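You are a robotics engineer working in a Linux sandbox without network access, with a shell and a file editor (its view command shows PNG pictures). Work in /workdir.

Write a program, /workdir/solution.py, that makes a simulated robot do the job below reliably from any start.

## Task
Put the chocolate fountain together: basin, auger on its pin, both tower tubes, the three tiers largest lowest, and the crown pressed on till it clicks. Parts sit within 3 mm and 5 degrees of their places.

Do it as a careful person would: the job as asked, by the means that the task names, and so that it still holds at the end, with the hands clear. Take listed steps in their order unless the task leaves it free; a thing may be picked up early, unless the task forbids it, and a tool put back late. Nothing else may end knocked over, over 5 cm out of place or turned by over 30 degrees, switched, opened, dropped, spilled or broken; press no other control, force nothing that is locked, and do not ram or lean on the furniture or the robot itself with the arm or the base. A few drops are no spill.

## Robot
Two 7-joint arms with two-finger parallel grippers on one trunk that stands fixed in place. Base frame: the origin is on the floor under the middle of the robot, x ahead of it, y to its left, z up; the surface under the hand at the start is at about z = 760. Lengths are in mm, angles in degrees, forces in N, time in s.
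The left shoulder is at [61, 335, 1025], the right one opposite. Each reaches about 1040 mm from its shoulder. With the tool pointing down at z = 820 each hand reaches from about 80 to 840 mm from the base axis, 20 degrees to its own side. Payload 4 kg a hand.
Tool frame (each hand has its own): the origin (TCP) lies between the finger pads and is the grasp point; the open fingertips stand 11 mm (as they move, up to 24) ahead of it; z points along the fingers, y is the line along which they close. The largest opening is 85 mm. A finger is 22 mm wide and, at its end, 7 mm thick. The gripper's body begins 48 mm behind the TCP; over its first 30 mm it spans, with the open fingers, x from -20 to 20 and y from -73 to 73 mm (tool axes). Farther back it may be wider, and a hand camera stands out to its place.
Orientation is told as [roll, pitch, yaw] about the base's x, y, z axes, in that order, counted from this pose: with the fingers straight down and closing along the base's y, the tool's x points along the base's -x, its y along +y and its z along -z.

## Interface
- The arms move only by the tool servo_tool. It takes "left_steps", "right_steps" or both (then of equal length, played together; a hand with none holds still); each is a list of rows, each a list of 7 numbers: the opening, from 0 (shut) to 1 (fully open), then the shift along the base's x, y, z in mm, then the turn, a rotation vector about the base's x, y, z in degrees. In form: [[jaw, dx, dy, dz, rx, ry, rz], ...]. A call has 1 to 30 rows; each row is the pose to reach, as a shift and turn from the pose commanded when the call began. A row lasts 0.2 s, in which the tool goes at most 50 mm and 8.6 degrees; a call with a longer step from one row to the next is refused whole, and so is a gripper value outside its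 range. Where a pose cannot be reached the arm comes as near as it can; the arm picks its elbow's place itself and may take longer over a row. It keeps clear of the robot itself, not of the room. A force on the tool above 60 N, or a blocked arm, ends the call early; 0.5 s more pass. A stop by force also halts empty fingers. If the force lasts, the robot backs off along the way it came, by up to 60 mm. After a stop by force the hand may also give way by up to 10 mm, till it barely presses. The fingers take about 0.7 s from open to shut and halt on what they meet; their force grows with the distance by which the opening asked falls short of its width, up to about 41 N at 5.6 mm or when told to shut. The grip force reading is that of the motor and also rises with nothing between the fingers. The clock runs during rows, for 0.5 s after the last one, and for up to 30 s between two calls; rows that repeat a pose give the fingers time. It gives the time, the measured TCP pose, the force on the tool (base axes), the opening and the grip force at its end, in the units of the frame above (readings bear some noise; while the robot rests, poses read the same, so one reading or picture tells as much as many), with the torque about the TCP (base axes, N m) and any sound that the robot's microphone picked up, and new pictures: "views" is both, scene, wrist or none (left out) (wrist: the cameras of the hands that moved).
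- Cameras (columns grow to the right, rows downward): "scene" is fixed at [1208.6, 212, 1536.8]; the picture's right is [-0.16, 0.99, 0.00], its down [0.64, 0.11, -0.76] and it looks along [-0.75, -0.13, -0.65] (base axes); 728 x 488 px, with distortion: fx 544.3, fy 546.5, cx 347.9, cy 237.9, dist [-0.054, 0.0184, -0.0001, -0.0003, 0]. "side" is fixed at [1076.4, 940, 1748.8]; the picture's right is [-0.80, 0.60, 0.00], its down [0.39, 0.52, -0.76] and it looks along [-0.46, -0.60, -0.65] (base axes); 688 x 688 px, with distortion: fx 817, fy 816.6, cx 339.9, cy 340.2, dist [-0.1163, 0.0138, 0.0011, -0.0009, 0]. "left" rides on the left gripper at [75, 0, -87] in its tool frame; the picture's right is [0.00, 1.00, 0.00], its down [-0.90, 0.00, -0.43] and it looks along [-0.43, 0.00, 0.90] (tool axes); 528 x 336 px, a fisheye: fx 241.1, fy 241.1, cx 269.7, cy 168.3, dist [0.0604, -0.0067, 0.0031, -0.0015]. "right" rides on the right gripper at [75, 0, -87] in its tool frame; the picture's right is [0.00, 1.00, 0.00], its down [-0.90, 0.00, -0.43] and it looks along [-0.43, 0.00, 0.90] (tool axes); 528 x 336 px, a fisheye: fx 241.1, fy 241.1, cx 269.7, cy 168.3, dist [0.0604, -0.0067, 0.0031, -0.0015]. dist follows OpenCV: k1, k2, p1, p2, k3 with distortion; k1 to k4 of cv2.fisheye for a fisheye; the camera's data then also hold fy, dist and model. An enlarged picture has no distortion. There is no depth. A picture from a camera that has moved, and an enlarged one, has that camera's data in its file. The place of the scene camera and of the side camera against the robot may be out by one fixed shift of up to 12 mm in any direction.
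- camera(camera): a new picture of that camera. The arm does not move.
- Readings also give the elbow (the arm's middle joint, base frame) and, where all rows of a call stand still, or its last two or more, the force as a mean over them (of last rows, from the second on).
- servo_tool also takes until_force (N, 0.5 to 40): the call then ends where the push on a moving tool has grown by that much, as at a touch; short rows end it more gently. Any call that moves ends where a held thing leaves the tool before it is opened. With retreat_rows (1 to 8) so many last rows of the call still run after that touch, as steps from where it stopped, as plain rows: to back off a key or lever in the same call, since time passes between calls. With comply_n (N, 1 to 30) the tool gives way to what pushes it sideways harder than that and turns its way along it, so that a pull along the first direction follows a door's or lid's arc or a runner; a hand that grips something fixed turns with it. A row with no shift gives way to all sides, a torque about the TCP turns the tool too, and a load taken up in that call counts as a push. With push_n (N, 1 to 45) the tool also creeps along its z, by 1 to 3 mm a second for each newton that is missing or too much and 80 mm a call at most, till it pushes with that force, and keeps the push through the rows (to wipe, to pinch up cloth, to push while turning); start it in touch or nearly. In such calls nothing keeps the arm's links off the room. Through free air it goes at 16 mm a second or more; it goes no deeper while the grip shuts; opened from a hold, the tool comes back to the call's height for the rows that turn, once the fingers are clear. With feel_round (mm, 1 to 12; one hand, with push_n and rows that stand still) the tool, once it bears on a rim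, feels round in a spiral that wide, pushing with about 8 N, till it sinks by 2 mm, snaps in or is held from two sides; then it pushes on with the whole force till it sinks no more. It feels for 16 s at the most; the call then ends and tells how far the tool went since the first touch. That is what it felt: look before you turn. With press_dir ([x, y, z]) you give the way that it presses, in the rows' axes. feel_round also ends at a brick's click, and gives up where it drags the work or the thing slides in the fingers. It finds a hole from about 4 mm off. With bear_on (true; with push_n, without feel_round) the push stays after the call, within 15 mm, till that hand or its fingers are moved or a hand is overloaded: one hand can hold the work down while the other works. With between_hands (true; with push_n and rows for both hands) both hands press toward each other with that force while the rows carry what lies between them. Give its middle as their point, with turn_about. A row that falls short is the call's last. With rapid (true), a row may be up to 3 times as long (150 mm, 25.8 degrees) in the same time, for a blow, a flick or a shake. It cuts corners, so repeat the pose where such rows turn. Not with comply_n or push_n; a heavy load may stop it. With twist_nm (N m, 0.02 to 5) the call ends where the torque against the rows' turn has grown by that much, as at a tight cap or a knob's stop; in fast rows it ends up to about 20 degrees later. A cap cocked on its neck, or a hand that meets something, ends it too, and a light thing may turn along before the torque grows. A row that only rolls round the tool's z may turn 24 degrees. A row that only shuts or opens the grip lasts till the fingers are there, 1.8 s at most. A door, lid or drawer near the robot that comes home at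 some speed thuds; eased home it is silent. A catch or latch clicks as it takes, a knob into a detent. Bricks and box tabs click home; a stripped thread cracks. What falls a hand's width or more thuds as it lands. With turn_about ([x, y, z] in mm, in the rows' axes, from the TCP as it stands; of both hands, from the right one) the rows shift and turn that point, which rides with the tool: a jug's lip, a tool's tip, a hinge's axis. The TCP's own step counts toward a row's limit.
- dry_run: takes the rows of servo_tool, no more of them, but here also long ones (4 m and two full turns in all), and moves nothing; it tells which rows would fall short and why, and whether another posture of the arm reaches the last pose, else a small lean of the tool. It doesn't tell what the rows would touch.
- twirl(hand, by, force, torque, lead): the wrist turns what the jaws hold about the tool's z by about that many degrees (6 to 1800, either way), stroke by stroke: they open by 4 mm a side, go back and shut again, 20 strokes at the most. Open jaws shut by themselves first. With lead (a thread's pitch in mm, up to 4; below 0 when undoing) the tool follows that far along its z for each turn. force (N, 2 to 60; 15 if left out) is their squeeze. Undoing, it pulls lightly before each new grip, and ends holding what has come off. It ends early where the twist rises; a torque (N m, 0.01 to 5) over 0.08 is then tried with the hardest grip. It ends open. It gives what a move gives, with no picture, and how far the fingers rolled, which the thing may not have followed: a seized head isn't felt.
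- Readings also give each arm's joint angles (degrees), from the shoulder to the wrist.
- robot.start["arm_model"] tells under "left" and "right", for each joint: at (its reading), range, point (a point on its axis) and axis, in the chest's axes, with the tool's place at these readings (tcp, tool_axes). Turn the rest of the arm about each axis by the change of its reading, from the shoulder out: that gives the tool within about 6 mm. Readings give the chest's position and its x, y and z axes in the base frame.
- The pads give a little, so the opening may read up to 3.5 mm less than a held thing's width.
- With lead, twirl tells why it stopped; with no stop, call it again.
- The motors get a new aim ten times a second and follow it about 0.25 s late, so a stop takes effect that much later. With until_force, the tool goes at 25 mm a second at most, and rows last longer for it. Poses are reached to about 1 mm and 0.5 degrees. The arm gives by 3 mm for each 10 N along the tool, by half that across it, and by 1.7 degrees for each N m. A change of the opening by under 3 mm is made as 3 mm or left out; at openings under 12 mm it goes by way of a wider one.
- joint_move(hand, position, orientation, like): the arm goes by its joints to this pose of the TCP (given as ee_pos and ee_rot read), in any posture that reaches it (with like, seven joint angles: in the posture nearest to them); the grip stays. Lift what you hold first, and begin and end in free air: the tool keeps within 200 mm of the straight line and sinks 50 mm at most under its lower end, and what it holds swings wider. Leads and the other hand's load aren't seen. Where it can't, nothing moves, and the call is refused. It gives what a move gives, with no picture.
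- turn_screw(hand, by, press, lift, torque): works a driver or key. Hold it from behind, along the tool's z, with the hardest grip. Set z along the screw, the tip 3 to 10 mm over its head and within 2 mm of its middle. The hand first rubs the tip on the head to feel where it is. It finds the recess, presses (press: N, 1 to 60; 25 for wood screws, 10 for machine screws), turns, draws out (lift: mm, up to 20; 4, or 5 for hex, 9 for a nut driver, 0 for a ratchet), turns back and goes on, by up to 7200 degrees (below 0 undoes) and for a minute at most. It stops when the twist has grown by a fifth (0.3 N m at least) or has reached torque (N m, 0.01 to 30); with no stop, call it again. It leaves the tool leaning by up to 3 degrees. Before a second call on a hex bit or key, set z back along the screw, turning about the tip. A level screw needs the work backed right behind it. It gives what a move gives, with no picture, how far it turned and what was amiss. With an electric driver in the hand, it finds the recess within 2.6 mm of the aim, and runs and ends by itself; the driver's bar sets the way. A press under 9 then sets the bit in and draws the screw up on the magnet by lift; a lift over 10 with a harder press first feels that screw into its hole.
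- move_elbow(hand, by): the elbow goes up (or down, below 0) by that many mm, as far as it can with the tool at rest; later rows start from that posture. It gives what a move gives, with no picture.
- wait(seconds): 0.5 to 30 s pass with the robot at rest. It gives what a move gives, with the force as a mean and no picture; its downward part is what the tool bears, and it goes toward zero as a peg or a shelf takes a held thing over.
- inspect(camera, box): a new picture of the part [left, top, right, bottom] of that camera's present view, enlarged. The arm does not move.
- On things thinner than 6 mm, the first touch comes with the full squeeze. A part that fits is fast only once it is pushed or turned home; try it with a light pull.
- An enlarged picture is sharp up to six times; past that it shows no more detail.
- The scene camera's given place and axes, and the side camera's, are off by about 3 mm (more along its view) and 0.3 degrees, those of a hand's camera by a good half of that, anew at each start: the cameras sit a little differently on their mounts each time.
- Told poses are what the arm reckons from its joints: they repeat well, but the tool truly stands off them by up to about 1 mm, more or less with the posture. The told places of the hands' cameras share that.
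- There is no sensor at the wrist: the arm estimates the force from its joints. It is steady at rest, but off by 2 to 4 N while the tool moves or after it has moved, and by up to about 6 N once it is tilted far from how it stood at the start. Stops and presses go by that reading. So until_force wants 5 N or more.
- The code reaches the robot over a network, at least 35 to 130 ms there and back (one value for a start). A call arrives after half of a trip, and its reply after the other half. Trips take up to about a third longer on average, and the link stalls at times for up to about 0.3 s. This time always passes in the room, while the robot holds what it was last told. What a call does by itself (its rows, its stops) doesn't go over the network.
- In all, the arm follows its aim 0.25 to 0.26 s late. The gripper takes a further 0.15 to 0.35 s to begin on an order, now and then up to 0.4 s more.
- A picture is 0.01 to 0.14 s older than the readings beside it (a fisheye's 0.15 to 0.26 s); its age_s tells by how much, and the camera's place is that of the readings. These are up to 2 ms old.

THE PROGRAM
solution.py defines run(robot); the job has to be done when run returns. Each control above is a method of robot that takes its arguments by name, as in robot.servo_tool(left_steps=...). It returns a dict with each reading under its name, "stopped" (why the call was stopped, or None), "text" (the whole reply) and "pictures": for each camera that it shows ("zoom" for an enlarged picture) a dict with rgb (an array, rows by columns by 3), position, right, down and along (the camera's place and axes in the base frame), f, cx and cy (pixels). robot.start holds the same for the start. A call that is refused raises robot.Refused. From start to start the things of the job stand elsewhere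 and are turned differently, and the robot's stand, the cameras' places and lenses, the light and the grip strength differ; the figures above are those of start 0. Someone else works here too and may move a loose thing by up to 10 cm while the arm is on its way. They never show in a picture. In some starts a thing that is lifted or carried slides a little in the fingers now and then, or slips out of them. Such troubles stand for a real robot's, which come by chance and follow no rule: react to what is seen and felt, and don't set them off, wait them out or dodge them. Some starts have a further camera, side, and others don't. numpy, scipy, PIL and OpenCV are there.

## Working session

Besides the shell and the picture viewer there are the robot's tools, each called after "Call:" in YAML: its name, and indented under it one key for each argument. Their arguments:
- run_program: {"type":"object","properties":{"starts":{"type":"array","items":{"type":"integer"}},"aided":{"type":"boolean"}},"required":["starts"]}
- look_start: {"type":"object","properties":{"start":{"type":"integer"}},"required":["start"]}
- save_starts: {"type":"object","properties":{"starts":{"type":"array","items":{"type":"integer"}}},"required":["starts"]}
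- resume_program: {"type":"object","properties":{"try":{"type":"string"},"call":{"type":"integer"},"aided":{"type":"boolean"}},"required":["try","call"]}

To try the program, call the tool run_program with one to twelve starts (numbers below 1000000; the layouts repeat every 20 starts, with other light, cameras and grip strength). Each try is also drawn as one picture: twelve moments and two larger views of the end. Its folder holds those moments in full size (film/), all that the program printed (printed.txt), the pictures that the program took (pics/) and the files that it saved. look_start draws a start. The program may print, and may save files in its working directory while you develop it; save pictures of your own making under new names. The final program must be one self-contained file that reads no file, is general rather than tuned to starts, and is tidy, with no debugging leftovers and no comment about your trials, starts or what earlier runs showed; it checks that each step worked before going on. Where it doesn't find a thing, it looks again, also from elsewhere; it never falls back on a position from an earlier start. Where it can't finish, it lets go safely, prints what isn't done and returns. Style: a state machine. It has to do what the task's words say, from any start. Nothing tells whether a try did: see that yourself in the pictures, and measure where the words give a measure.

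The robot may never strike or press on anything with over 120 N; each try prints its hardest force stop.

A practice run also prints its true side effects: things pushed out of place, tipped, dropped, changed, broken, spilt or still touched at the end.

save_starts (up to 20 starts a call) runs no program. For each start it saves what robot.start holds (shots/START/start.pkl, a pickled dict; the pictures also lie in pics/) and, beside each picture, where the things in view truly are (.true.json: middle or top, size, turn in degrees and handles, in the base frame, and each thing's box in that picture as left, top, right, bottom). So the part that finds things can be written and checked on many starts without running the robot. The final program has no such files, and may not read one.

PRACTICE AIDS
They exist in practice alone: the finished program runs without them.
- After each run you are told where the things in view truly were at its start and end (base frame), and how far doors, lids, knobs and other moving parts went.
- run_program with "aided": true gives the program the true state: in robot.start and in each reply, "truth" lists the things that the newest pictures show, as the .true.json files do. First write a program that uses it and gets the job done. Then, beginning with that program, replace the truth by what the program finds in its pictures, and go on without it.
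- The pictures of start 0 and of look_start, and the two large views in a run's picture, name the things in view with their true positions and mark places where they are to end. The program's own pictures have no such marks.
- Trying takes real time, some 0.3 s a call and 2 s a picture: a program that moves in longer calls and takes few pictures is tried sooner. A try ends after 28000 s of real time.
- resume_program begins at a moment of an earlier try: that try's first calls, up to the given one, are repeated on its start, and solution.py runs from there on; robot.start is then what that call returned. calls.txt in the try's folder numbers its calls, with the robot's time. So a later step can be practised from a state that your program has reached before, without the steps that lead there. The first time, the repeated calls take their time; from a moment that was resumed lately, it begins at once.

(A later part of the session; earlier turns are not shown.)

```bash
cd /workdir && cat src/2b_hand.py src/2c_parts.py src/3_vision.py
```

```text
def fingertip(opening):
    """How far the fingertips stand ahead of the TCP."""
    return -32.75 + np.sqrt(57.15 ** 2 - ((opening - 12) / 2) ** 2)


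def hand_boxes(opening):
    """The fingers and the palm as boxes in the tool frame: rows of lowest and highest corner."""
    tip, y = fingertip(opening), opening / 2
    finger = np.array([[[-11, y, tip - 38], [11, y + 7.5, tip]],
                       [[-11, y + 6, tip - 46], [11, y + 14, tip - 6]],
                       [[-20, y - 4, tip - 60], [20, y + 31, tip - 38]],
                       [[-20, 0, -98], [20, max(y + 31, 64), tip - 58]]])
    other = np.sort(finger * [1, -1, 1], axis=1)
    return np.vstack([finger, other, [[[-38, -42, -105], [38, 42, -68]], [[-20, -42, -70], [20, 42, -48]]]])


def hand_hides(opening, points, eye):
    """Which of the points the hand hides from the eye (all in the tool frame)."""
    rays = points - eye + 1e-9
    hidden = np.zeros(points.shape[:-1], bool)
    for low, high in hand_boxes(opening):
        a, b = (low - 1 - eye) / rays, (high + 1 - eye) / rays
        enter, leave = np.minimum(a, b).max(-1), np.maximum(a, b).min(-1)
        hidden |= (enter < leave) & (enter < 1) & (leave > 0)
    return hidden


WRIST_BOXES = np.array([[[-38, -38, -260], [38, 38, -105]], [[-55, -25, -122], [-28, 25, -87]],
                        [[38, -15, -125], [98, 15, -87]], [[30, -46, -167], [76, 46, -143]],
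                        [[-55, -60, -365], [55, 60, -260]]])


@cache
def hand_points(opening):
    """Points all over the hand and wrist, in the tool frame."""
    points = []
    for low, high in np.vstack([hand_boxes(opening), WRIST_BOXES]):
        spacing = 7 if high[2] > -30 else 18
        counts = np.int32(np.ceil((high - low) / spacing)) + 1
        cells = np.indices(counts).reshape(3, -1).T
        outside = ((cells == 0) | (cells == counts - 1)).any(1)
        points.append(low + (high - low) * cells[outside] / (counts - 1))
    return np.vstack(points)


def square(half, height):
    corners = [(half, half), (-half, half), (-half, -half), (half, -half)]
    return [segment([*a, height], [*b, height], 0.8) for a, b in zip(corners, corners[1:] + corners[:1])]


class Dome(Shape):
    """A tier: a dome that carries a neck, with a hub that reaches down inside it."""

    def __init__(self, radius, neck, bore, shoulder, hub, height):
        wide = 1.03 * radius
        a = np.linspace(np.arccos(radius / wide), np.arccos(neck / wide), 61)
        high = shoulder / np.ptp(np.sin(a))
        self.curve = np.stack([wide * np.cos(a), high * (np.sin(a) - np.sin(a[0]))], 1)
        self.normals = np.stack([high * np.cos(a), wide * np.sin(a)], 1)
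        outside = self.curve[::10]
        section = [*outside, (neck, height), (bore, height), (bore, hub), (neck, hub), *(outside[::-1] - [2, 2]).clip(0)]
        super().__init__(section, [(radius, 0), (neck, height), (bore, height)], [(neck, shoulder + 2, height)], [(bore, hub)])

    def contours(self, eye):
        outward = circle(self.radius, 0)[0] / self.radius
        facing = (self.normals[:, 0] * ((outward @ eye)[:, None] - self.curve[:, 0])
                  + self.normals[:, 1] * (eye[2] - self.curve[:, 1]))
        first = (facing > 0).argmax(1)
        points, normals = (outward * rows[first, :1] + UP * rows[first, 1:] for rows in (self.curve, self.normals))
        return super().contours(eye) + [(points[first > 3], unit(np.cross(normals, eye - points))[first > 3])]


class Screw(Shape):
    """The auger: a hub, a shaft and a flight that starts and ends on the x side, square to its socket."""

    FLIGHT, PITCH, START, TURNS = 11.5, 18.92, 26.2, 5

    def __init__(self):
        a = np.linspace(0, 2 * np.pi * self.TURNS, 36 * self.TURNS)
        helix = np.stack([self.FLIGHT * np.cos(a), self.FLIGHT * np.sin(a), self.START + self.PITCH * a / (2 * np.pi)], 1)
        end = helix[-1, 2]
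        super().__init__([(0, 0), (9.25, 0), (9.25, 22), (4, 28), (4, 138.6), (2.6, 140), (0, 140)],
                         [(9.25, 0), (4, 138.6), (2.6, 140)], [(9.25, 0, 22), (4, end, 138)], [],
                         [(helix, unit(np.gradient(helix, axis=0))), segment([5, 0, end], [11, 0, end], 0.5)])
        self.radius = self.FLIGHT
        self.envelope = np.vstack([self.section[:3], [(self.FLIGHT, self.START), (self.FLIGHT, end), (4, end)], self.section[4:]])

    def contains(self, points):
        x, y, z = np.moveaxis(points, -1, 0)
        off = wrap(z - self.START - self.PITCH * np.arctan2(y, x) / (2 * np.pi), self.PITCH)
        turns = (z - off - self.START) / self.PITCH
        flight = (np.hypot(x, y) < self.FLIGHT - 0.4) & (abs(off + 0.6) < 0.5) & (turns > 0) & (turns < self.TURNS)
        return flight | super().contains(points)


BASE = Shape([(0, 0), (70, 0), (66.1, 46), (63, 50), (12, 50), (12, 64), (10, 66), (3, 66), (3, 84), (0, 84)],
             [(63, 50.5), (66.1, 46.5), (10, 66.5), (12, 64.5)])
PIN = Shape([(0, 0), (3, 0), (3, 84), (0, 84)], [], other_edges=square(2.6, 84))
BASIN = Shape([(12.4, 0), (60, 0), (83.6, 21.5), (83.6, 36), (80.4, 36), (80.4, 21), (58.6, 2.7), (15.5, 2.7),
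               (15.5, 14.7), (12.4, 14.7)],
              [(83.6, 36), (80.4, 36), (58.6, 2.7), (14.4, 14.7), (12.4, 14.7)], fine_rings=[(83.6, 21.5), (80.4, 21)])
AUGER = Screw()
WIDE_TUBE = Shape([(16.2, 0), (19, 0), (19, 46), (23, 46), (23, 50), (19, 50), (19, 75), (18.2, 76), (17.2, 76), (16.2, 75)],
                  [(19, 0), (23, 46), (23, 50), (19, 50), (19.1, 75), (18.2, 76), (16.2, 75)],
                  [(19, 0, 46), (23, 46, 50), (19, 50, 75)], [(17.2, 76), (16.3, 0)])
NARROW_TUBE = Shape([(12.6, 0), (15.5, 0), (15.5, 14), (19, 14), (19, 24), (15.5, 24), (15.5, 86), (14.5, 88), (12.6, 88)],
                    [(15.5, 0), (19, 14), (19, 24.2), (15.5, 24.2), (14.5, 88), (12.6, 88)],
                    [(15.5, 0, 14), (19, 14, 24), (15.5, 24, 86)], [(15.3, 86), (12.6, 0)])
LARGE_TIER = Dome(58, 22.8, 19.6, 23, 18, 38)
MEDIUM_TIER = Dome(46, 19.2, 16.1, 16.5, 14.5, 41)
SMALL_TIER = Dome(34.9, 19.2, 16.1, 14, 12.2, 35)
CROWN = Shape([(15.8, 0), (18.8, 0), (18.8, 13), (26.8, 20.3), (26.1, 22), (15.7, 14.5)],
              [(26.1, 22), (15.7, 14.5), (18.8, 0)], [(18.8, 0, 13)], [(26.7, 20.3), (15.9, 0)])


@dataclass(frozen=True)
class Grip:
    """The hand leans from the part's axis, and the axis crosses a point of the pads at that height."""

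    width: float
    height: float
    lean: float = 0.0
    across: float = 0.0         # the point of the pads: along the tool's x, and back from the tips
    back: float = 0.0

    @property
    def point(self):
        return np.array([self.across, 0, fingertip(self.width) - self.back])

    def hand(self, spin):
        """The hand's pose in the part's frame."""
        axes = hand_axes(spin, self.lean)
        return Pose(UP * self.height - axes @ self.point, axes)


@dataclass(frozen=True, eq=False)
class Part:
    name: str
    shape: Shape
    seat: float                 # height of its foot over the base's foot, once it is in place
    grips: tuple                # for when it stands, the best first
    side_grips: tuple = ()      # for when it lies


def leaning(width, height):
    """A grip that leaves the axis free above the part, so that the tower can pass by the palm."""
    return Grip(width, height, 45, -11)


def from_the_side(width, height, depth):
    """Grips for a part that lies: the pads keep above that height and reach that deep past its axis."""
    grips = []
    for lean in (60, 75, 90, -60, -75):
        cos, sin = np.cos(np.radians(lean)), abs(np.sin(np.radians(lean)))
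        back = (depth - 11 * cos) / sin
        grips.append(Grip(width, height + 11 * sin + back * cos, lean, 0, back))
    return tuple(grips)


PARTS = (Part('basin', BASIN, 50, (Grip(31, 4.5),)),
         Part('auger', AUGER, 66, (Grip(8, 122.5),), from_the_side(8, 122.5, 8.5)),
         Part('wide tube', WIDE_TUBE, 53, (leaning(38, 52.5),), from_the_side(38, 52.5, 14)),
         Part('narrow tube', NARROW_TUBE, 115, (Grip(31, 57), leaning(31, 55)),
              from_the_side(31, 48, 11.5) + from_the_side(31, 27, 12) + from_the_side(38, 16, 13)),
         Part('large tier', LARGE_TIER, 88, (leaning(46, 22),)),
         Part('medium tier', MEDIUM_TIER, 125, (Grip(38, 22), leaning(38, 20))),
         Part('small tier', SMALL_TIER, 155, (Grip(38, 18), leaning(38, 17))),
         Part('crown', CROWN, 192, (Grip(54, 9),)))


# ---------------------------------------------------------------------------- pictures

def edge_field(image, blur):
    """Squared colour gradient as a vector at twice its angle, so that its sign drops out."""
    smooth = cv2.GaussianBlur(np.float32(image), (0, 0), blur)
    gx = cv2.Sobel(smooth, -1, 1, 0, scale=1 / 8)
    gy = cv2.Sobel(smooth, -1, 0, 1, scale=1 / 8)
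    return np.dstack([(gx * gx - gy * gy).mean(2), (2 * gx * gy).mean(2)])


def levelled(edges, faint):
    """The edge field with all edges well above the faint ones made equally strong."""
    return edges / (np.linalg.norm(edges, axis=-1, keepdims=True) + faint ** 2)


def doubled(normals):
    x, y = normals[..., 0], normals[..., 1]
    return np.stack([x * x - y * y, 2 * x * y], -1)


def sample(image, uv):
    return cv2.remap(image, np.float32(uv), None, cv2.INTER_LINEAR)


class View:
    """One picture of a hand camera, with the hand as it stood."""

    def __init__(self, picture, camera, hand, opening):
        self.picture = picture
        self.camera = camera
        self.hand = hand
        self.in_the_way = [(hand, opening)]
        self.shrunk = {}

    @cached_property
    def edges(self):
        return edge_field(self.picture['rgb'], 1.1)

    def coarse_edges(self, shrink):
        if shrink not in self.shrunk:
            small = cv2.resize(self.picture['rgb'], None, fx=shrink, fy=shrink, interpolation=cv2.INTER_AREA)
            self.shrunk[shrink] = levelled(edge_field(small, 0.7), 3.0)
        return self.shrunk[shrink]

    def project(self, points):
        pic = self.picture
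        local = self.camera.to_local(points)
        off_axis = np.hypot(local[..., 0], local[..., 1]) + 1e-9
        if pic.get('model') == 'fisheye':
            angle = np.minimum(np.arctan2(off_axis, local[..., 2]), 1.5)
            scale = angle * np.polyval([*pic['dist'][::-1], 1], angle ** 2) / off_axis
        else:
            scale = 1 / np.maximum(local[..., 2], 1)
        return local[..., :2] * scale[..., None] * [pic['f'], pic.get('fy', pic['f'])] + [pic['cx'], pic['cy']]

    def pixels_per_mm(self, point):
        return self.picture['f'] / np.linalg.norm(point - self.camera.p)

    def normals(self, points, directions):
        along = unit(self.project(points + 0.1 * directions) - self.project(points))
        return along[:, ::-1] * [1, -1]

    def shows(self, points):
        """Which points lie in the picture and clear of the hands."""
        uv = self.project(points)
        shown = ((uv > 3) & (uv < np.array(self.picture['rgb'].shape[1::-1]) - 4)).all(-1)
        for hand, opening in self.in_the_way:
            shown &= ~hand_hides(opening, hand.to_local(points), hand.to_local(self.camera.p))
        return shown

    def nearest_edges(self, uv, normals, width):
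        """For each point: how far along its normal the edges near it lie, and how clear they are."""
        step = max(0.5, width / 6)
        offsets = step * np.arange(-np.ceil(3 * width / step) - 1, np.ceil(3 * width / step) + 2)
        found = sample(self.edges, uv[:, None] + offsets[:, None] * normals[:, None])
        along = np.maximum((found * doubled(normals)[:, None]).sum(-1), 0)
        before, at, after = along[:, :-2], along[:, 1:-1], along[:, 2:]
        clarity = (at / (np.linalg.norm(found[:, 1:-1], axis=-1) + 1e-6)) ** 3 * at / (at + 4)
        where = offsets[1:-1] + step * np.clip((after - before) / (2 * (2 * at - before - after) + 1e-6), -0.5, 0.5)
        weight = ((at > before) & (at >= after)) * clarity * np.exp(-0.5 * (where / width) ** 2)
        return (weight * where).sum(1) / (weight.sum(1) + 1e-9), weight.max(1)


def visible_outline(view, shape, pose, others=()):
    """The shape's edges that the view should show, in the shape's frame."""
    points, directions = shape.outline(pose.to_local(view.camera.p))
    world = pose.to_world(points)
    shown = view.shows(world)
    for body, at in [(shape, pose), *others]:
        shown[shown] = ~body.hides(at.to_local(world[shown]), at.to_local(view.camera.p))
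    return points[shown], directions[shown]


def align(traces, place, spread, widths):
    """Finds the q that lays edge points on the pictures' edges, and tells how well they lie.

    traces holds (view, points, directions), place(q, view) gives the points' frame, spread is how
    far each number of q is thought to be from zero, and widths how far to search in each round.
    """
    traces = [trace for trace in traces if len(trace[1])]
    spread = np.maximum(np.array(spread, float), 1e-4)
    q, match = np.zeros(len(spread)), [np.zeros(1)]
    for width in widths:
        stiffness, pull, match = np.diag(spread ** -2), -q / spread ** 2, []
        for view, points, directions in traces:
            pose = place(q, view)
            world = pose.to_world(points)
            scale = view.pixels_per_mm(world.mean(0))
            uv, normals = view.project(world), view.normals(world, directions @ pose.axes.T)
            offset, weight = view.nearest_edges(uv, normals, max(width * scale, 0.7))
            moved = np.array([view.project(place(q + 0.01 * e, view).to_world(points)) for e in np.eye(len(q))])
            slope = ((moved - uv) * normals).sum(-1) / (0.01 * scale)
            stiffness += 2 * (slope * weight) @ slope.T
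            pull += 2 * (slope * weight) @ (offset / scale)
            match.append(weight)
        q = q + np.linalg.solve(stiffness, pull)
    return q, float(np.concatenate(match or [np.zeros(1)]).mean())


def shift_scores(traces, pose, shifts):
    """Roughly how well the edge points lie on the pictures' edges after each of the shifts."""
    total, count = np.zeros(len(shifts)), 1
    for view, points, directions in traces:
        if len(points):
            world = pose.to_world(points)
            shrink = 1 / np.ceil(view.pixels_per_mm(world.mean(0)) / 2)
            uv = (view.project(world + shifts[:, None]) + 0.5) * shrink - 0.5
            found = sample(view.coarse_edges(shrink), uv)
            total += (found * doubled(view.normals(world, directions @ pose.axes.T))).sum((1, 2))
            count += len(points)
    return total / count


def grid(first, second, reach, step=1.0):
    """Shifts along two directions, out to the reach."""
    steps = np.arange(-reach, reach + step / 2, step)
    return (steps[:, None, None] * first + steps[:, None] * second).reshape(-1, 3)


def level_grid(reach):
    return grid(*np.eye(3)[:2], reach)


FINE = (1.0, 1.0, 0.7, 0.7, 0.5, 0.5, 0.35, 0.35, 0.35)


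def fit(views, shape, guesses, shifts, spread, others=(), axes=None, tries=6):
    """The pose near one of the guesses at which the shape's edges match the views best, and the match (0 to 1).

    spread is the doubt that the shifts leave: three shifts and three turns, in these axes or the shape's own.
    """
    def traces(pose):
        return [(view, *visible_outline(view, shape, pose, others)) for view in views]

    starts = []
    for guess in guesses:
        scores = shift_scores(traces(guess), guess, shifts)
        for _ in range(3):
            best = scores.argmax()
            starts.append((scores[best], guess.shifted(shifts[best])))
            scores[np.linalg.norm(shifts - shifts[best], axis=1) < 2.5] = -1
    results = []
    for score, start in sorted(starts, key=lambda s: -s[0])[:tries]:
        if score > -1:
            middle = Pose(start.to_world(UP * shape.height / 2), start.axes if axes is None else axes)

            def place(q, view=None, middle=middle, rest=middle.inverse() @ start):
                return middle.nudged(q) @ rest

            q, match = align(traces(start), place, spread, FINE)
            results.append((place(q), match))
    return max(results, key=lambda result: result[1])
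```

```bash
cd /workdir && cat src/4_survey.py
```

```text
# ---------------------------------------------------------------------------- finding things

class Survey:
    """Several views from above, laid over each other in level planes across the table."""

    CORNER, SIZE, CELL, BORDER = np.array([120.0, -762.0]), (390, 762), 2.0, 60
    FINE_CELL, REACH = 1.5, 1.2

    def __init__(self, views):
        self.views = views
        self.flats = [self.flatten(view) for view in views]
        self.layers = {}

    def flatten(self, view):
        """The view as a camera that looks straight down would have it.

        Its channels: weight, not bare table, the edge field (two) and the colour (three).
        """
        height = view.camera.p[2] - TABLE
        count = int(self.REACH * height / (2 * self.FINE_CELL))
        steps = (np.arange(count) - (count - 1) / 2) * 4 * self.FINE_CELL
        dx, dy = np.meshgrid(steps, steps, indexing='ij')
        points = view.camera.p + np.dstack([dx, dy, 0 * dx - height])

        def enlarge(coarse):
            return cv2.resize(np.float32(coarse), (4 * count, 4 * count))

        image = np.float32(sample(view.picture['rgb'], enlarge(view.project(points))))
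        shown = enlarge(cv2.erode(np.uint8(view.shows(points)), np.ones((3, 3)))) > 0.5
        weight = shown * enlarge((1 + (dx ** 2 + dy ** 2) / height ** 2) ** -3)
        pixels = image[shown][::7]
        brightness = pixels.mean(1)
        darker = (brightness > np.percentile(brightness, 15)) & (brightness <= np.percentile(brightness, 50))
        relative = cv2.GaussianBlur(image, (0, 0), 0.8) / np.median(pixels[darker], axis=0)
        covered = (relative.max(2) > 1.55) | (np.ptp(relative, axis=2) > 0.35)
        colour = np.log(relative + 0.1)
        return np.float32(np.dstack([weight, covered, levelled(edge_field(image, 0.8), 5.0),
                                     colour - colour.mean(2, keepdims=True)]))

    def lay(self, z, channels, cell=CELL):
        """The first channels of all views as they fall on the plane at that height."""
        size = tuple(int(n * self.CELL / cell) for n in self.SIZE[::-1])
        laid = []
        for view, flat in zip(self.views, self.flats):
            eye = view.camera.p
            gain = (eye[2] - TABLE) / max(eye[2] - z, 1) / self.FINE_CELL
            x, y = (self.CORNER - eye[:2]) * gain + (len(flat) - 1) / 2
            warp = np.array([[gain * cell, 0, y], [0, gain * cell, x]])
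            laid.append(cv2.warpAffine(flat, warp, size, flags=cv2.INTER_LINEAR | cv2.WARP_INVERSE_MAP)[..., :channels])
        return np.array(laid)

    def layer(self, point, stride):
        """The views' mean cover and edge field at the point, for each shift of it to a cell."""
        z = 4 * round(point[2] / 4)
        if z not in self.layers:
            laid = self.lay(z, 4)
            weight, seen = laid[..., 0], laid[..., 0] > 0.03
            cover = ((seen * laid[..., 1]).sum(0) / np.maximum(seen.sum(0), 3)) ** 4
            edges = [(weight * laid[..., k]).sum(0) / (weight.sum(0) + 0.2) for k in (2, 3)]
            self.layers[z] = [np.pad(cv2.GaussianBlur(np.float32(plane), (0, 0), 0.7), self.BORDER)
                              for plane in (cover, *edges)]
        i, j = np.int32(np.round(point[:2] / self.CELL)) + self.BORDER
        return [plane[i:i + self.SIZE[0]:stride, j:j + self.SIZE[1]:stride] for plane in self.layers[z]]

    def score(self, shape, pose, stride):
        """How much the views look like the shape, for each shift of the pose to a cell."""
        eye = pose.to_local(UP * (TABLE + 400))
        points, directions = shape.outline(eye, fine=False)
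        keep = ~shape.hides(points, eye) & (abs(directions @ pose.axes[2]) < 0.5)
        normals = np.float32(doubled(unit((directions[keep] @ pose.axes.T)[:, :2]) * [1, -1]))
        total = 0
        for point, normal in zip(pose.to_world(points[keep]), normals):
            _, even, odd = self.layer(point, stride)
            total = total + even * normal[0] + odd * normal[1]
        total /= len(normals)
        if shape.slender and (shape is AUGER or abs(pose.z[2]) < 0.5):
            spine = pose.to_world(np.outer(np.linspace(0.15, 0.9, 7) * shape.height, UP))
            across = unit(np.cross(pose.z, UP))[None] if abs(pose.z[2]) < 0.5 else np.eye(3)[:2]
            flanks = (spine[:, None] + np.vstack([across, -across]) * (shape.radius + 7)).reshape(-1, 3)
            total += 0.7 * (np.mean([self.layer(p, stride)[0] for p in spine], 0)
                            - np.mean([self.layer(p, stride)[0] for p in flanks], 0))
        return total

    def candidates(self, shape, rests, count):
        """The most likely poses of the shape with their scores, given the ways in which it may rest."""
        stride = 1 if len(rests) < 5 else 2
        scores = np.array([self.score(shape, rest, stride) for rest in rests])
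        best = scores.max(0)
        peaks = np.argwhere(best == ndimage.maximum_filter(best, 24 // stride + 1))
        peaks = peaks[np.argsort(-best[tuple(peaks.T)])[:count]]
        return [(best[i, j], rests[scores[:, i, j].argmax()].shifted([*(self.CORNER + self.CELL * stride * np.array([i, j])), 0]))
                for i, j in peaks]

    def hull(self, cell):
        """Cells (x, y, z from the table up) through which hardly any view sees the bare table."""
        solid, doubtful = [], []
        for z in np.arange(TABLE + cell, TABLE + 290, cell):
            laid = self.lay(z, 7, cell)
            seen = laid[..., 0] > 0.03
            count = seen.sum(0)
            bare = (seen & (laid[..., 1] < 0.5)).sum(0)
            colour = laid[..., 4:] * seen[..., None]
            variance = ((colour ** 2).sum(0) - colour.sum(0) ** 2 / np.maximum(count, 1)[..., None]).sum(-1)
            solid.append((bare <= count // 6) & (count >= 3) & (variance < 0.09 * count))
            doubtful.append(bare == 0)
        solid = ndimage.binary_opening(solid, np.ones((1, 2, 2)))
        labels, _ = ndimage.label(solid)
        solid &= np.isin(labels, labels[:5])
        for k in range(1, len(solid)):
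            solid[k] |= solid[k - 1] & doubtful[k]
        return np.moveaxis(solid, 0, 2)


def standing(level=TABLE):
    return Pose(UP * level)


def lying(shape, yaw):
    """On its side as it comes to rest, with the middle over the origin and the top end toward the yaw."""
    pitches = np.radians(np.arange(-8, 8, 0.25))[:, None]
    r, z = shape.envelope.T
    heights = (r * np.cos(pitches) + (z - shape.height / 2) * np.sin(pitches)).max(1)
    axes = rotation([0, 0, yaw]) @ rotation([0, 90 + np.degrees(pitches[heights.argmin(), 0]), 0])
    return Pose(UP * (TABLE + heights.min()) - axes[:, 2] * shape.height / 2, axes)
```

```bash
cd /workdir && cat src/5_arm.py src/6_plan.py
```

```text
# ---------------------------------------------------------------------------- the arms

CEILING = 1060.0                # a hand that keeps above this clears everything on the table


class Trouble(Exception):
    """A step did not go as planned."""


class Kinematics:
    """An arm's joints, to judge poses before going there and to choose the posture for them."""

    EASY = np.array([10, 25, -30, 75, 10, 85, 0.0])
    ROOM = np.array([25, 20, 25, 15, 25, 12, 35.0])

    def __init__(self, model, chest):
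        self.at, self.limits = np.array(model['at']), np.array(model['range'])
        self.points = chest.to_world(np.array(model['point']))
        self.axes = unit(np.array(model['axis'])) @ chest.axes.T
        self.tool = chest @ Pose(model['tcp'], Rotation.from_matrix(np.transpose(model['tool_axes'])).as_matrix())

    def chain(self, joints):
        """For each row of joint angles: the TCP, the tool's axes, and each joint's point and axis."""
        turn, shift = np.tile(np.eye(3), (len(joints), 1, 1)), np.zeros((len(joints), 3))
        points, axes = [], []
        for point, axis, angle in zip(self.points, self.axes, (joints - self.at).T):
            points.append(turn @ point + shift)
            axes.append(turn @ axis)
            turn = turn @ rotation(np.outer(angle, axis))
            shift = points[-1] - turn @ point
        return turn @ self.tool.p + shift, turn @ self.tool.axes, np.stack(points, 1), np.stack(axes, 1)

    def solve(self, poses, near=None):
        """A posture for each pose (elbow up, or near the given ones) and its strain, infinite if out of reach."""
        places, frames = np.array([pose.p for pose in poses]), np.array([pose.axes for pose in poses])
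        joints = np.tile(self.EASY, (len(poses), 1)) if near is None else np.array(near, float)
        low, high = self.limits[:, 0] + self.ROOM, self.limits[:, 1] - self.ROOM
        for _ in range(30):
            tcp, tool, points, axes = self.chain(joints)
            error = np.hstack([places - tcp, 5 * rotation_vector(frames @ tool.transpose(0, 2, 1))])
            slope = np.concatenate([np.radians(np.cross(axes, tcp[:, None] - points)), 5 * axes], 2)
            over = joints - joints.clip(low, high)
            weight = 0.02 * (over != 0) + [0, 0, 0.002, 0, 0, 0, 0]
            pull = -0.02 * over - 0.002 * (joints - self.EASY) * [0, 0, 1, 0, 0, 0, 0]
            step = np.linalg.solve(slope @ slope.transpose(0, 2, 1) + np.eye(7) * (weight[:, None] + 0.02),
                                   slope @ error[..., None] + pull[..., None])[..., 0]
            joints = joints + step * 25 / np.maximum(abs(step).max(1, keepdims=True), 25)
            joints = wrap(joints) if near is None else joints
        strain = ((over / self.ROOM) ** 2).sum(1) * 10 + ((joints[:, 2] - self.EASY[2]) / 60) ** 2
        sound = (np.linalg.norm(error, axis=1) < 3) & (abs(over) < self.ROOM - 3).all(1) & (points[:, 3, 2] > 1150)
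        return joints, np.where(sound, strain, np.inf)


class Arm:
    """One arm with its hand and camera."""

    def __init__(self, robot, side):
        self.robot, self.side = robot, side
        start = robot.start
        self.kinematics = Kinematics(start['arm_model'][side], Pose(start['chest position'], np.transpose(start['chest axes'])))
        self.sounds = ''
        self.note(start)
        self.jaw = min(self.opening, 85.0)
        self.lens = start['pictures'][side]
        axes = np.transpose([self.lens[key] for key in ('right', 'down', 'along')])
        self.mount = self.pose.inverse() @ Pose(self.lens['position'], Rotation.from_matrix(axes).as_matrix())

    def note(self, reply):
        def read(name):
            return np.array(reply[f'{self.side}_{name}'], float)

        self.pose = Pose(read('ee_pos'), Rotation.from_euler('xyz', read('ee_rot'), degrees=True).as_matrix() @ FINGERS_DOWN)
        self.opening, self.force, self.joints = float(read('grip_width')), read('force'), read('joint angles')
        self.sounds += str(reply.get('heard') or '')
        return reply

    def call(self, control, **arguments):
        try:
            return self.note(getattr(self.robot, control)(**arguments))
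        except self.robot.Refused as refusal:
            raise Trouble(str(refusal)) from refusal

    def row(self, pose):
        turn = rotation_vector(pose.axes @ self.pose.axes.T)
        return [float(x) for x in (self.jaw / 85, *(pose.p - self.pose.p), *turn)]

    def play(self, rows, **options):
        """Plays the rows and tells whether something stopped them."""
        return bool(self.call('servo_tool', **{f'{self.side}_steps': rows}, **options)['stopped'])

    def slide(self, goal, step=35.0, **options):
        """Goes straight toward the goal and tells whether something stopped the hand."""
        distance, angle = self.pose.gap_to(goal)
        count = int(max(1, np.ceil(distance / step), np.ceil(angle / 7.5)))
        if count > 28:
            return self.slide(self.pose.toward(goal, 0.5), step, **options) or self.slide(goal, step, **options)
        return self.play([self.row(self.pose.toward(goal, k / count)) for k in range(1, count + 1)], **options)

    def move(self, *goals, step=35.0, **options):
        """Goes through the goals, which must be free and in reach."""
        for goal in goals:
            if self.slide(goal, step, **options):
                raise Trouble(f'the {self.side} hand met something on its way')
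            distance, angle = self.pose.gap_to(goal)
            if distance > 6 or angle > 4:
                raise Trouble(f'the {self.side} hand fell short of its goal')

    def back_off(self, rise, step=10.0):
        """Goes straight up, also where the parting from a thing ends a call."""
        goal = self.pose.shifted(UP * rise)
        if self.slide(goal, step):
            self.move(goal, step=step)

    def can_follow(self, goals):
        rows = [self.row(goal) for goal in goals]
        return 'every row is in reach' in self.robot.dry_run(**{f'{self.side}_steps': rows})['text']

    def swing(self, goal, posture):
        """Goes by the joints, so as to arrive in that posture."""
        angles = Rotation.from_matrix(goal.axes @ FINGERS_DOWN).as_euler('xyz', degrees=True)
        reply = self.call('joint_move', hand=self.side, position=goal.p.tolist(), orientation=angles.tolist(),
                          like=[float(angle) for angle in posture])
        if reply['stopped']:
            raise Trouble(reply['stopped'])

    def aloft(self, pose):
        """The pose raised over the ceiling, and drawn toward the shoulder as far as the reach demands."""
        lowest = pose.to_world(hand_points(85))[:, 2].min()
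        raised = pose.shifted(UP * max(0, CEILING - lowest))
        wrist = raised.p - 310 * raised.z - self.kinematics.points[1]
        spare = np.sqrt(max(690 ** 2 - wrist[2] ** 2, 0)) - np.hypot(*wrist[:2])
        return raised.shifted(unit(wrist * [1, 1, 0]) * min(0, spare))

    def rise(self):
        if self.pose.to_world(hand_points(85))[:, 2].min() < CEILING - 5:
            self.slide(self.aloft(self.pose))

    def fly(self, goal, posture):
        """Takes the empty hand over everything to the goal, or to over it if it lies under the ceiling."""
        self.rise()
        above = self.aloft(goal)
        self.swing(above, self.kinematics.solve([above], [posture])[0][0])

    def set_jaw(self, opening):
        self.jaw = float(np.clip(opening, 0, 85))
        self.play([self.row(self.pose)] * 2)

    def settle(self):
        self.call('wait', seconds=0.5)

    def view(self, picture=None):
        """A view from where the hand is; without a picture it only tells what would be seen."""
        return View(picture or self.lens, self.pose @ self.mount, self.pose, self.opening)

    def look(self):
        self.settle()
        return self.view(self.robot.camera(camera=self.side)['pictures'][self.side])

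    def look_at(self, shape, pose, margin=14.0):
        """An enlarged view of the shape at that pose."""
        self.settle()
        view = self.view()
        uv = view.project(pose.to_world(shape.surface))
        size = np.array(self.lens['rgb'].shape[1::-1])
        half = np.clip(np.ptp(uv, axis=0).max() / 2 + margin * view.pixels_per_mm(pose.p), 40, size[1] / 2 - 2)
        middle = np.clip((uv.min(0) + uv.max(0)) / 2, half + 1, size - half - 1)
        box = [int(x) for x in (*(middle - half), *(middle + half))]
        return self.view(self.robot.inspect(camera=self.side, box=box)['pictures']['zoom'])

    def lookout(self, target, slant, yaws, distance=None):
        """The easiest of the yaws from which to see the target at that slant: a pose and its posture."""
        inward = np.clip(slant, 5, 22)
        if distance is None:
            distance = max((CEILING + 105 - target[2]) / np.cos(np.radians(slant)), 190)
        sight = self.mount.p + distance * rotation([0, -inward, 0]) @ UP
        poses = [Pose(target - axes @ sight, axes) for axes in (hand_axes(yaw, inward - slant) for yaw in yaws)]
        postures, strain = self.kinematics.solve(poses)
        best = np.argmin(strain + abs(postures - self.joints).max(1) / 100)
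        if not np.isfinite(strain[best]):
            raise Trouble(f'the {self.side} hand cannot get a view of it')
        return poses[best], postures[best]


# ---------------------------------------------------------------------------- planning

class Room:
    """What is in the way: the things that have been found, and the hull of whatever else was seen."""

    CELL = 6.0

    def __init__(self):
        self.things = {}
        self.distances = None

    def others(self, *names):
        return [thing for name, thing in self.things.items() if name not in names]

    def take_hull(self, survey):
        solid = survey.hull(self.CELL)
        cells = np.argwhere(solid)
        points = cells * self.CELL + [*survey.CORNER, TABLE + self.CELL]
        for shape, pose in self.things.values():
            local = pose.to_local(points)
            inside = shape.radius + 10 - np.hypot(local[:, 0], local[:, 1])
            shadow = (inside > 0) & (local[:, 2] < shape.height + 10 + 1.5 * inside) & (pose.z[2] > 0.7)
            solid[tuple(cells[shadow | (shape.distance(local) < 14)].T)] = False
        labels, _ = ndimage.label(solid)
        solid &= (np.bincount(labels.ravel()) > 60)[labels]
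        self.distances = ndimage.distance_transform_edt(~np.pad(solid, ((0, 0), (0, 0), (0, 10)))) * self.CELL - self.CELL / 2

    def clearances(self, points, *ignored):
        """For sets of points (..., n, 3): how near each set comes to the hull, and to each thing."""
        cells = np.moveaxis((points - [*Survey.CORNER, TABLE + self.CELL]) / self.CELL, -1, 0)
        gaps = [ndimage.map_coordinates(self.distances, cells, order=1, mode='nearest')]
        gaps += [shape.distance(pose.to_local(points)) for shape, pose in self.others(*ignored)]
        return np.stack([gap.min(-1) for gap in gaps], -1)

    def crowding(self, poses, points, *ignored):
        """A cost for each pose of the points, and for the way straight up from it."""
        world = np.array([[pose.to_world(points) + UP * rise for rise in (0, 25, 60, 110)] for pose in poses])
        gaps = self.clearances(world, *ignored).min(1)
        low = world[:, 0, :, 2].min(1) < TABLE + 1.5
        return ((np.maximum(22 - gaps, 0) / 4) ** 2 + 150 * (gaps < 2)).sum(1) + np.where(low, np.inf, 0)

    def way_up(self, pose, points, name):
        """A level shift, mostly none, after which the points can rise past whatever overhangs them."""
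        shifts = [np.zeros(3)] + [rotation([0, 0, yaw]) @ [reach, 0, 0] for reach in (20, 35, 50) for yaw in range(0, 360, 30)]
        world = pose.to_world(points)
        costs = []
        for shift in shifts:
            steps = [shift / 2] + [shift + UP * rise for rise in range(0, 130, 12)]
            gaps = self.clearances(world + np.array(steps)[:, None], name).min(0)
            costs.append((np.maximum(12 - gaps, 0) ** 2).sum() + np.linalg.norm(shift))
        return shifts[int(np.argmin(costs))]

    def way_across(self, start, goal, points, name):
        """Goals that take the points up from the start, clear across, and down to the goal."""
        for z in start.p[2] + np.arange(0, 300, 15):
            up, over = (pose.shifted(UP * max(0, z - pose.p[2])) for pose in (start, goal))
            world = np.array([up.toward(over, share).to_world(points) for share in np.linspace(0, 1, 25)])
            lowest = world[..., 2].min()
            if lowest > CEILING - 20 or (lowest > TABLE + 105 and self.clearances(world, name).min() > 18):
                break
        return [up, over, goal]


@dataclass
class Plan:
    """How one hand takes one part to the tower."""

    grip: Grip
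    opening: float
    hand: Pose                  # in the part's frame
    yaw: float                  # of the part on the tower
    pick_posture: np.ndarray
    place_posture: np.ndarray
    cost: float


def make_plan(arm, part, room, seat, yaws):
    """The cheapest way for the arm to take the part to its seat at one of the yaws, if there is any."""
    pose = room.things[part.name][1]
    upright = pose.z[2] > 0.7
    down = -pose.axes[2]
    best = None
    for rank, grip in enumerate(part.grips if upright else part.side_grips):
        spins = np.arange(0, 360, 15) if upright else [np.degrees(np.arctan2(down[1], down[0])) + 180 * (grip.lean > 0)]
        hands = [grip.hand(spin) for spin in spins]
        picks = [pose @ hand for hand in hands]
        postures, costs = arm.kinematics.solve(picks)
        costs += arm.kinematics.solve([arm.aloft(pick) for pick in picks], postures)[1] / 2 + rank * (4 if upright else 0.3)
        openings = np.minimum(grip.width + np.array([22, 10]), 85)
        crowding = np.array([room.crowding(picks, hand_points(opening), part.name) for opening in openings]) + [[0], [6]]
        costs += crowding.min(0)
        for k in np.argsort(costs)[:3]:
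            if not np.isfinite(costs[k]):
                break
            places = [Pose(seat, rotation([0, 0, yaw])) @ hands[k] for yaw in yaws]
            ends, extra = arm.kinematics.solve(places)
            extra += arm.kinematics.solve([place.shifted(UP * 120) for place in places], ends)[1]
            extra += room.crowding(places, hand_points(grip.width + 14), part.name) + abs(ends - postures[k]).max(1) / 30
            extra += [max(0, 4 * place.z[1] * SIDE[arm.side]) ** 3 for place in places]
            j = np.argmin(extra)
            if np.isfinite(extra[j]) and (best is None or costs[k] + extra[j] < best.cost):
                best = Plan(grip, float(openings[crowding[:, k].argmin()]), hands[k], yaws[j], postures[k], ends[j], costs[k] + extra[j])
    return best
```

```bash
cd /workdir && cat src/7_job.py
```

```text
# ---------------------------------------------------------------------------- the job

def rests(shape):
    """Sets of poses in which a loose part may be found."""
    if not shape.slender:
        return [[standing()]]
    return [[standing(), standing(TABLE + STAND)], [lying(shape, yaw) for yaw in range(0, 360, 10)]]


def measure(view, shape, guess, others, reach=8):
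    """The pose of a loose part near the guess, and how many times over it matches well enough."""
    middle = guess.to_world(UP * shape.height / 2)
    spins = range(0, 360, 20) if shape is AUGER else [0]
    if guess.z[2] > 0.7:
        levels = [TABLE, TABLE + STAND] if shape.slender else [TABLE]
        poses = [Pose([*middle[:2], level]) for level in levels]
        spread, enough = [1.5, 1.5, 0.5, 0, 0, 10 * (shape is AUGER)], 0.45
    else:
        yaw = np.degrees(np.arctan2(guess.z[1], guess.z[0]))
        poses = [lying(shape, yaw + turn + end).shifted(middle * [1, 1, 0]) for turn in range(-8, 9, 4) for end in (0, 180)]
        spread, enough = [1.5, 1.5, 0.5, 0.5, 0.5, 3], 0.26
    guesses = [pose.nudged([0, 0, 0, 0, 0, spin]) for pose in poses for spin in spins]
    pose, match = fit([view], shape, guesses, level_grid(reach), spread, others, np.eye(3))
    return pose, match / enough


class Job:
    """The state machine: each state is a method that returns the next one."""

    TRIES = 5                   # for each part
    ALL_ROUND = np.arange(0, 360, 30)

    def __init__(self, robot):
        self.arms = {side: Arm(robot, side) for side in SIDE}
        self.room = Room()
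        self.todo = list(PARTS)
        self.tries = self.descents = 0
        self.calibrated = False
        self.axis = None        # the base's foot
        self.pin_yaw = 0.0
        self.arm = self.plan = self.held = self.picked_at = None

    def run(self):
        state = self.survey
        while state:
            try:
                state = state()
            except Trouble as trouble:
                print(f'{self.part.name if self.todo else "end"}: {trouble}')
                self.tries += 1
                state = self.recover if self.tries < self.TRIES + 2 else None
        print('Not done: ' + ', '.join(part.name for part in self.todo) if self.todo else 'The fountain is together.')

    @property
    def part(self):
        return self.todo[0]

    @property
    def built(self):
        return [part for part in PARTS if part not in self.todo]

    @property
    def watcher(self):
        return next(arm for arm in self.arms.values() if arm is not self.arm)

    def seat_of(self, part, yaw=0.0):
        return Pose(self.axis + UP * part.seat, rotation([0, 0, yaw]))

    def set_axis(self, point):
        self.axis = np.array([point[0], point[1], TABLE])
        self.room.things['base'] = (BASE, Pose(self.axis))
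        self.room.things.update({part.name: (part.shape, self.seat_of(part)) for part in self.built})

    # ------------------------------------------------------------------ looking

    def park(self, arm):
        """Takes the hand aside, to where it has the tower in view if that has been found."""
        sign = SIDE[arm.side]
        if self.axis is None:
            pose = Pose([330, 430 * sign, 1090], hand_axes(30 * sign))
            arm.fly(pose, arm.kinematics.solve([pose])[0][0])
        else:
            arm.fly(*arm.lookout(self.axis + UP * 70, 50, -sign * np.array([60, 75, 90])))

    def use(self, arm):
        """Gives the work to this arm, and sends the other aside."""
        if arm is not self.arm:
            self.arm = arm
            self.park(self.watcher)
        return arm

    def arm_for(self, point):
        middle = 0 if self.axis is None else self.axis[1] / 2
        return self.arms['left' if point[1] > middle + 20 else 'right']

    def close_look(self, shape, pose, arm=None):
        middle = pose.to_world(UP * shape.height / 2)
        arm = self.use(arm or self.arm_for(middle))
        arm.fly(*arm.lookout(middle, 20, self.ALL_ROUND))
        return arm.look_at(shape, pose, 22)

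    def survey(self):
        """Looks over the whole table, from other places each time, and finds what is still loose."""
        self.arm, views = None, []
        offset = np.array([(0, 0), (-35, 50), (30, -50)][self.tries % 3])
        for side, arm in self.arms.items():
            self.use(arm).set_jaw(85)
            for x, y, yaw, lean in ((350, 450, 30, 0), (350, 150, 10, 0), (560, 170, 10, -15), (560, 450, 30, -15),
                                    (560, 450, 180, 0), (560, 150, 180, 0)):
                pose = Pose([x + offset[0], (y + offset[1]) * SIDE[side], 1085], hand_axes(yaw * SIDE[side], lean))
                arm.fly(pose, arm.kinematics.solve([pose])[0][0])
                views.append((arm, arm.look()))
        self.find_base(Survey([view for _, view in views]))
        for arm, view in views:
            view.camera = view.hand @ arm.mount
        survey = Survey([view for _, view in views])
        self.find_parts(survey)
        self.room.take_hull(survey)
        if self.part.name not in self.room.things:
            raise Trouble('it is nowhere to be seen')
        return self.approach

    def find_base(self, survey):
        shape, level = (BASIN, PARTS[0].seat) if self.built else (BASE, 0)
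        for _, guess in survey.candidates(shape, [standing(TABLE + level)], 3):
            tower = [(part.shape, guess.shifted(UP * (part.seat - level))) for part in self.built[1:]]
            pose, match = fit([self.close_look(shape, guess)], shape, [guess], level_grid(8), [2, 2, 3, 0, 0, 0], tower)
            if match > 0.5:
                self.set_axis(pose.p)
                if not self.calibrated:
                    self.set_axis(np.mean([self.calibrate(arm) for arm in self.arms.values()], 0))
                    self.calibrated = True
                return
        raise Trouble('the base is nowhere to be seen')

    def calibrate(self, arm):
        """Finds how the camera truly sits on the hand, and where the base is, from views all round it."""
        self.use(arm)
        base, views = Pose(self.axis), []
        for yaw, slant, distance in ((0, 20, 330), (0, 20, 230), (90, -30, 270), (180, 20, 230), (270, 10, 330)):
            pose, posture = arm.lookout(base.p + UP * 60, slant, (yaw + np.array([0, 20, 40])) * SIDE[arm.side], distance)
            arm.fly(pose, posture)
            arm.move(pose, until_force=10)
            views.append(arm.look_at(BASE, base, 8))

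        def place(q, view):
            return view.camera @ view.camera.nudged(q[:6]).inverse() @ base.shifted(q[6:])

        q, match = align([(view, *visible_outline(view, BASE, base)) for view in views], place,
                         [2.5, 2.5, 2.5, 0.25, 0.25, 0.25, 3, 3, 0.5], (3, 3, 3, 2, 2, 1.5) + FINE)
        if match < 0.55:
            raise Trouble('the views of the base do not agree')
        arm.mount = arm.mount.nudged(q[:6])
        for view in views:
            view.camera = view.hand @ arm.mount
        base = base.shifted(q[6:])
        pins = [fit([view], PIN, [base.nudged([0, 0, 0, 0, 0, yaw]) for yaw in range(0, 90, 10)],
                    grid(*np.eye(3)[:2], 1, 0.5), [0.5, 0.5, 0, 0, 0, 6]) for view in views]
        self.pin_yaw = np.degrees(np.angle(sum(match * np.exp(4j * np.radians(pin.yaw)) for pin, match in pins))) / 4
        return base.p

    def find_parts(self, survey):
        """Goes over the likely places with a close look at each, until every loose part is found."""
        for part in self.todo:
            self.room.things.pop(part.name, None)
        seen = []
        for count in (2, 6):
            for kind in (0, 1):
                likely = [(score, part, pose) for part in self.todo if part.name not in self.room.things
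                          for poses in rests(part.shape)[kind:kind + 1]
                          for score, pose in survey.candidates(part.shape, poses, count + 2)]
                for score, part, guess in sorted(likely, key=lambda entry: -entry[0]):
                    middle = guess.to_world(UP * part.shape.height / 2)
                    taken = any(np.hypot(*(middle - pose.to_world(UP * shape.height / 2))[:2]) < shape.radius
                                for shape, pose in self.room.things.values())
                    tried = any(k == kind and np.hypot(*(middle - point)[:2]) < 6 for k, point in seen)
                    if part.name in self.room.things or taken or tried or score < (0.42, 0.8)[kind] - 0.04 * (count - 2):
                        continue
                    seen.append((kind, middle))
                    self.identify(part.shape, guess)

    def identify(self, shape, guess):
        """Notes which of the missing parts, if any, is at the guess."""
        try:
            view = self.close_look(shape, guess)
        except Trouble:
            return
        middle = guess.to_world(UP * shape.height / 2)
        found = [(*measure(view, part.shape, Pose(middle - guess.z * part.shape.height / 2, guess.axes), self.room.others()), part)
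                 for part in self.todo if part.name not in self.room.things and (guess.z[2] > 0.7 or part.side_grips)]
        pose, match, part = max(found, key=lambda entry: entry[1])
        if match > 1:
            self.room.things[part.name] = (part.shape, pose)

    def still_there(self, arm):
        """Measures the part afresh from where the hand is, and gives the pose in which to take it."""
        shape, pose = self.room.things[self.part.name]
        upright = pose.z[2] > 0.7
        turns = [0] if upright else [-4, 0, 4]
        middle = Pose(pose.to_world(UP * shape.height / 2))
        guesses = [middle.nudged([0, 0, 0, 0, 0, turn]) @ middle.inverse() @ pose for turn in turns]
        pose, match = fit([arm.look_at(shape, pose)], shape, guesses, level_grid(5),
                          [1.5, 1.5, 0.5, 0, 0, 2 * (shape.slender)], self.room.others(self.part.name), np.eye(3))
        if match < (0.33 if upright else 0.2):
            raise Trouble('it is no longer where it was')
        self.room.things[self.part.name] = (shape, pose)
        return pose @ self.plan.hand

    # ------------------------------------------------------------------ taking a part

    def approach(self):
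        """Chooses hand and grip, and brings the open hand to just above the part."""
        part = self.part
        if part.name not in self.room.things:
            return self.survey
        pose = self.room.things[part.name][1]
        yaws = self.pin_yaw + np.arange(0, 360, 90 if part.shape is AUGER else 15)
        near = self.arm_for(pose.p)
        for arm in sorted(self.arms.values(), key=lambda arm: arm is not near):
            self.plan = make_plan(arm, part, self.room, self.seat_of(part).p, yaws)
            if self.plan:
                break
        else:
            raise Trouble('neither hand can take it')
        self.use(arm).fly(pose @ self.plan.hand, self.plan.pick_posture)
        arm.set_jaw(85)
        arm.move(self.still_there(arm).shifted(UP * 70), step=25)
        return self.grasp

    def grasp(self):
        arm, grip = self.arm, self.plan.grip
        pick = self.still_there(arm)
        arm.set_jaw(self.plan.opening)
        arm.move(pick.shifted(UP * 45))
        arm.move(pick, step=10, until_force=7)
        if arm.pose.gap_to(self.still_there(arm))[0] > 4:
            raise Trouble('it is not between the fingers')
        arm.set_jaw(0)
        self.descents = 0
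        self.held, self.picked_at = arm.pose.inverse() @ self.room.things[self.part.name][1], arm.pose
        if abs(arm.opening - grip.width) > 4:
            raise Trouble(f'the fingers hold {arm.opening:.0f} mm and not {grip.width:.0f}')
        return self.carry

    def holds(self):
        self.arm.settle()
        return self.held is not None and self.arm.opening > self.plan.grip.width - 5

    def load(self):
        """Points all over the hand and what it holds, in the tool frame."""
        return np.vstack([hand_points(self.plan.grip.width), self.held.to_world(self.part.shape.surface)])

    def hand_for(self, rise):
        """The hand's pose that holds the part that far over its seat."""
        return self.seat_of(self.part, self.plan.yaw).shifted(UP * rise) @ self.held.inverse()

    def clear_of_tower(self):
        """How far over its seat the part is clear of the tower's top."""
        return max([BASE.height] + [part.seat + part.shape.height for part in self.built]) - self.part.seat

    def transport(self, goal, then, posture):
        """Takes the held part up and across to the goal, from where the hand can go on to the next."""
        arm = self.arm
        up, over, goal = self.room.way_across(arm.pose, goal, self.load(), self.part.name)
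        straight = arm.can_follow([up, over, goal, then])
        arm.move(up, step=25)
        if straight:
            arm.move(over)
        else:
            arm.swing(over, arm.kinematics.solve([over], [posture])[0][0])
        arm.move(goal, step=20)

    def carry(self):
        arm = self.arm
        lifted = arm.pose.shifted(UP * 8)
        shift = self.room.way_up(lifted, self.load(), self.part.name)
        arm.move(lifted, lifted.shifted(shift) if shift.any() else lifted.shifted(UP * 20), step=8)
        self.transport(self.hand_for(self.clear_of_tower() + 25), self.hand_for(-8), self.plan.place_posture)
        return self.line_up

    # ------------------------------------------------------------------ putting it on

    def side_view(self, shape, pose):
        """What the other hand sees of the shape, past the working hand."""
        view = self.watcher.look_at(shape, pose)
        view.in_the_way.append((self.arm.pose, self.arm.opening))
        return view

    def check_tower(self):
        """Has the other hand see that the tower is still there, follows it, and tells how far off that hand sees it."""
        name = 'basin' if self.built else 'base'
        shape, pose = self.room.things[name]
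        others = self.room.others(name, self.part.name) + [(self.part.shape, self.arm.pose @ self.held)]
        found, match = fit([self.side_view(shape, pose)], shape, [pose], level_grid(8), [2, 2, 0.5, 0, 0, 0], others)
        if match < 0.25:
            raise Trouble('the tower is no longer where it was')
        if np.linalg.norm(found.p - pose.p) < 4:
            return found.p - pose.p
        self.set_axis(found.p)
        return np.zeros(3)

    def check_grip(self, error):
        """Sees with both hands' cameras how the part sits in the fingers now."""
        arm, shape = self.arm, self.part.shape
        pads, pose = arm.pose @ Pose(self.plan.grip.point), arm.pose @ self.held
        views = [arm.look_at(shape, pose), self.side_view(shape, pose)]
        views[1].camera = views[1].camera.shifted(-error)
        plane, spread = (arm.pose.axes[:, 0], arm.pose.z), [1.5, 0.7, 1.5, 0.3, 1.5, 2]
        swung = [pads.nudged([0, 0, 0, 0, tilt, 0]) @ pads.inverse() @ pose for tilt in range(-24, 25, 4)]
        firm = fit(views, shape, [pose], grid(*plane, 1), spread, axes=arm.pose.axes)
        slid = fit(views, shape, swung, grid(*plane, 12, 1.2), spread, axes=arm.pose.axes)
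        pose, match = slid if slid[1] > firm[1] + 0.04 else firm
        if match < 0.33:
            raise Trouble('it sits badly in the fingers')
        self.held = arm.pose.inverse() @ pose

    def check_hold(self):
        if not self.holds():
            raise Trouble('it has slipped out of the fingers')

    def line_up(self):
        self.check_hold()
        self.check_grip(self.check_tower())
        self.arm.move(self.hand_for(self.clear_of_tower() + 8), step=15)
        return self.lower

    def height_over_seat(self):
        return self.arm.pose.to_world(self.held.p)[2] - self.seat_of(self.part).p[2]

    def sink(self):
        """Lets the part down until it meets something, and tells whether that is its seat."""
        self.arm.slide(self.arm.pose.shifted(-UP * (self.height_over_seat() + 8)), 8, until_force=8)
        self.check_hold()
        return self.height_over_seat() < 2.5

    def lower(self):
        """Lets the part down, feels for the way on where it stops too soon, and lifts it for a new look if that fails."""
        arm = self.arm
        arm.sounds = ''
        if self.sink():
            return self.release
        for _ in range(2):
            arm.play([arm.row(arm.pose)] * 2, push_n=9, feel_round=4, press_dir=[0, 0, -1])
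            if self.sink():
                return self.release
        self.descents += 1
        if self.descents == 3:
            raise Trouble(f'it stops {self.height_over_seat():.0f} mm short of its seat')
        arm.back_off(self.clear_of_tower() + 25 - self.height_over_seat())
        self.plan.yaw += (6, -12)[self.descents - 1] * (self.part.shape is AUGER)
        return self.line_up

    def let_go(self):
        self.arm.set_jaw(self.plan.grip.width + 14)
        self.held = None
        self.arm.back_off(30)

    def release(self):
        self.let_go()
        self.arm.move(self.arm.pose.shifted(UP * max(self.clear_of_tower(), 10)), step=20)
        return self.verify

    def verify(self):
        """Looks whether the part sits in its place."""
        part, arm = self.part, self.arm
        seat = self.seat_of(part, self.plan.yaw)
        arm.rise()
        arm.set_jaw(85)
        view = self.close_look(part.shape, seat, arm)
        pose, match = fit([view], part.shape, [seat], level_grid(3), [1.5, 1.5, 2, 1.5, 1.5, 3], self.room.others(part.name))
        self.room.things[part.name] = (part.shape, pose)
        off = pose.p - seat.p
        if match < 0.3 or np.hypot(*off[:2]) > 2.8 or abs(off[2]) > 2.8 or angle_between(pose.z, UP) > 4:
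            raise Trouble('it does not sit in its place')
        return self.press if part.shape is CROWN and 'snap' not in arm.sounds else self.next_part

    def press(self):
        """Presses the crown down by its rim, a little harder each step, till it clicks."""
        arm = self.arm
        opening = 2 * CROWN.radius - 9
        rim = self.room.things[self.part.name][1].to_world(UP * CROWN.height)
        touch = Pose(rim + UP * fingertip(opening), arm.pose.axes)
        arm.set_jaw(opening)
        arm.move(touch.shifted(UP * 12), step=25)
        arm.slide(touch.shifted(-UP * 8), 4, until_force=8)
        for force in (15, 25, 35, 45, 45):
            if 'snap' not in arm.sounds:
                arm.play([arm.row(arm.pose)] * 12, push_n=force, press_dir=[0, 0, -1])
        arm.back_off(40)
        if 'snap' not in arm.sounds:
            raise Trouble('it has not clicked')
        return self.verify

    def next_part(self):
        self.todo.pop(0)
        self.tries = 0
        return self.approach if self.todo else self.finish

    # ------------------------------------------------------------------ ending and mending

    def recover(self):
        """Frees the hand, putting back what it holds, and starts over on the part or gives up."""
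        arm = self.arm
        if self.held is not None:
            if self.holds() and arm.pose.gap_to(self.picked_at)[0] > 5:
                if np.hypot(*(arm.pose.to_world(self.held.p) - self.axis)[:2]) < 20:
                    arm.slide(arm.pose.shifted(UP * max(0, self.clear_of_tower() + 20 - self.height_over_seat())), 15)
                self.transport(self.picked_at.shifted(UP * 40), self.picked_at, self.plan.pick_posture)
                arm.slide(self.picked_at.shifted(-UP * 10), 8, until_force=6)
            self.let_go()
        for each in self.arms.values():
            each.rise()
        return self.survey if self.todo and self.tries < self.TRIES else self.finish

    def finish(self):
        for arm in self.arms.values():
            self.park(arm)


def run(robot):
    Job(robot).run()
```

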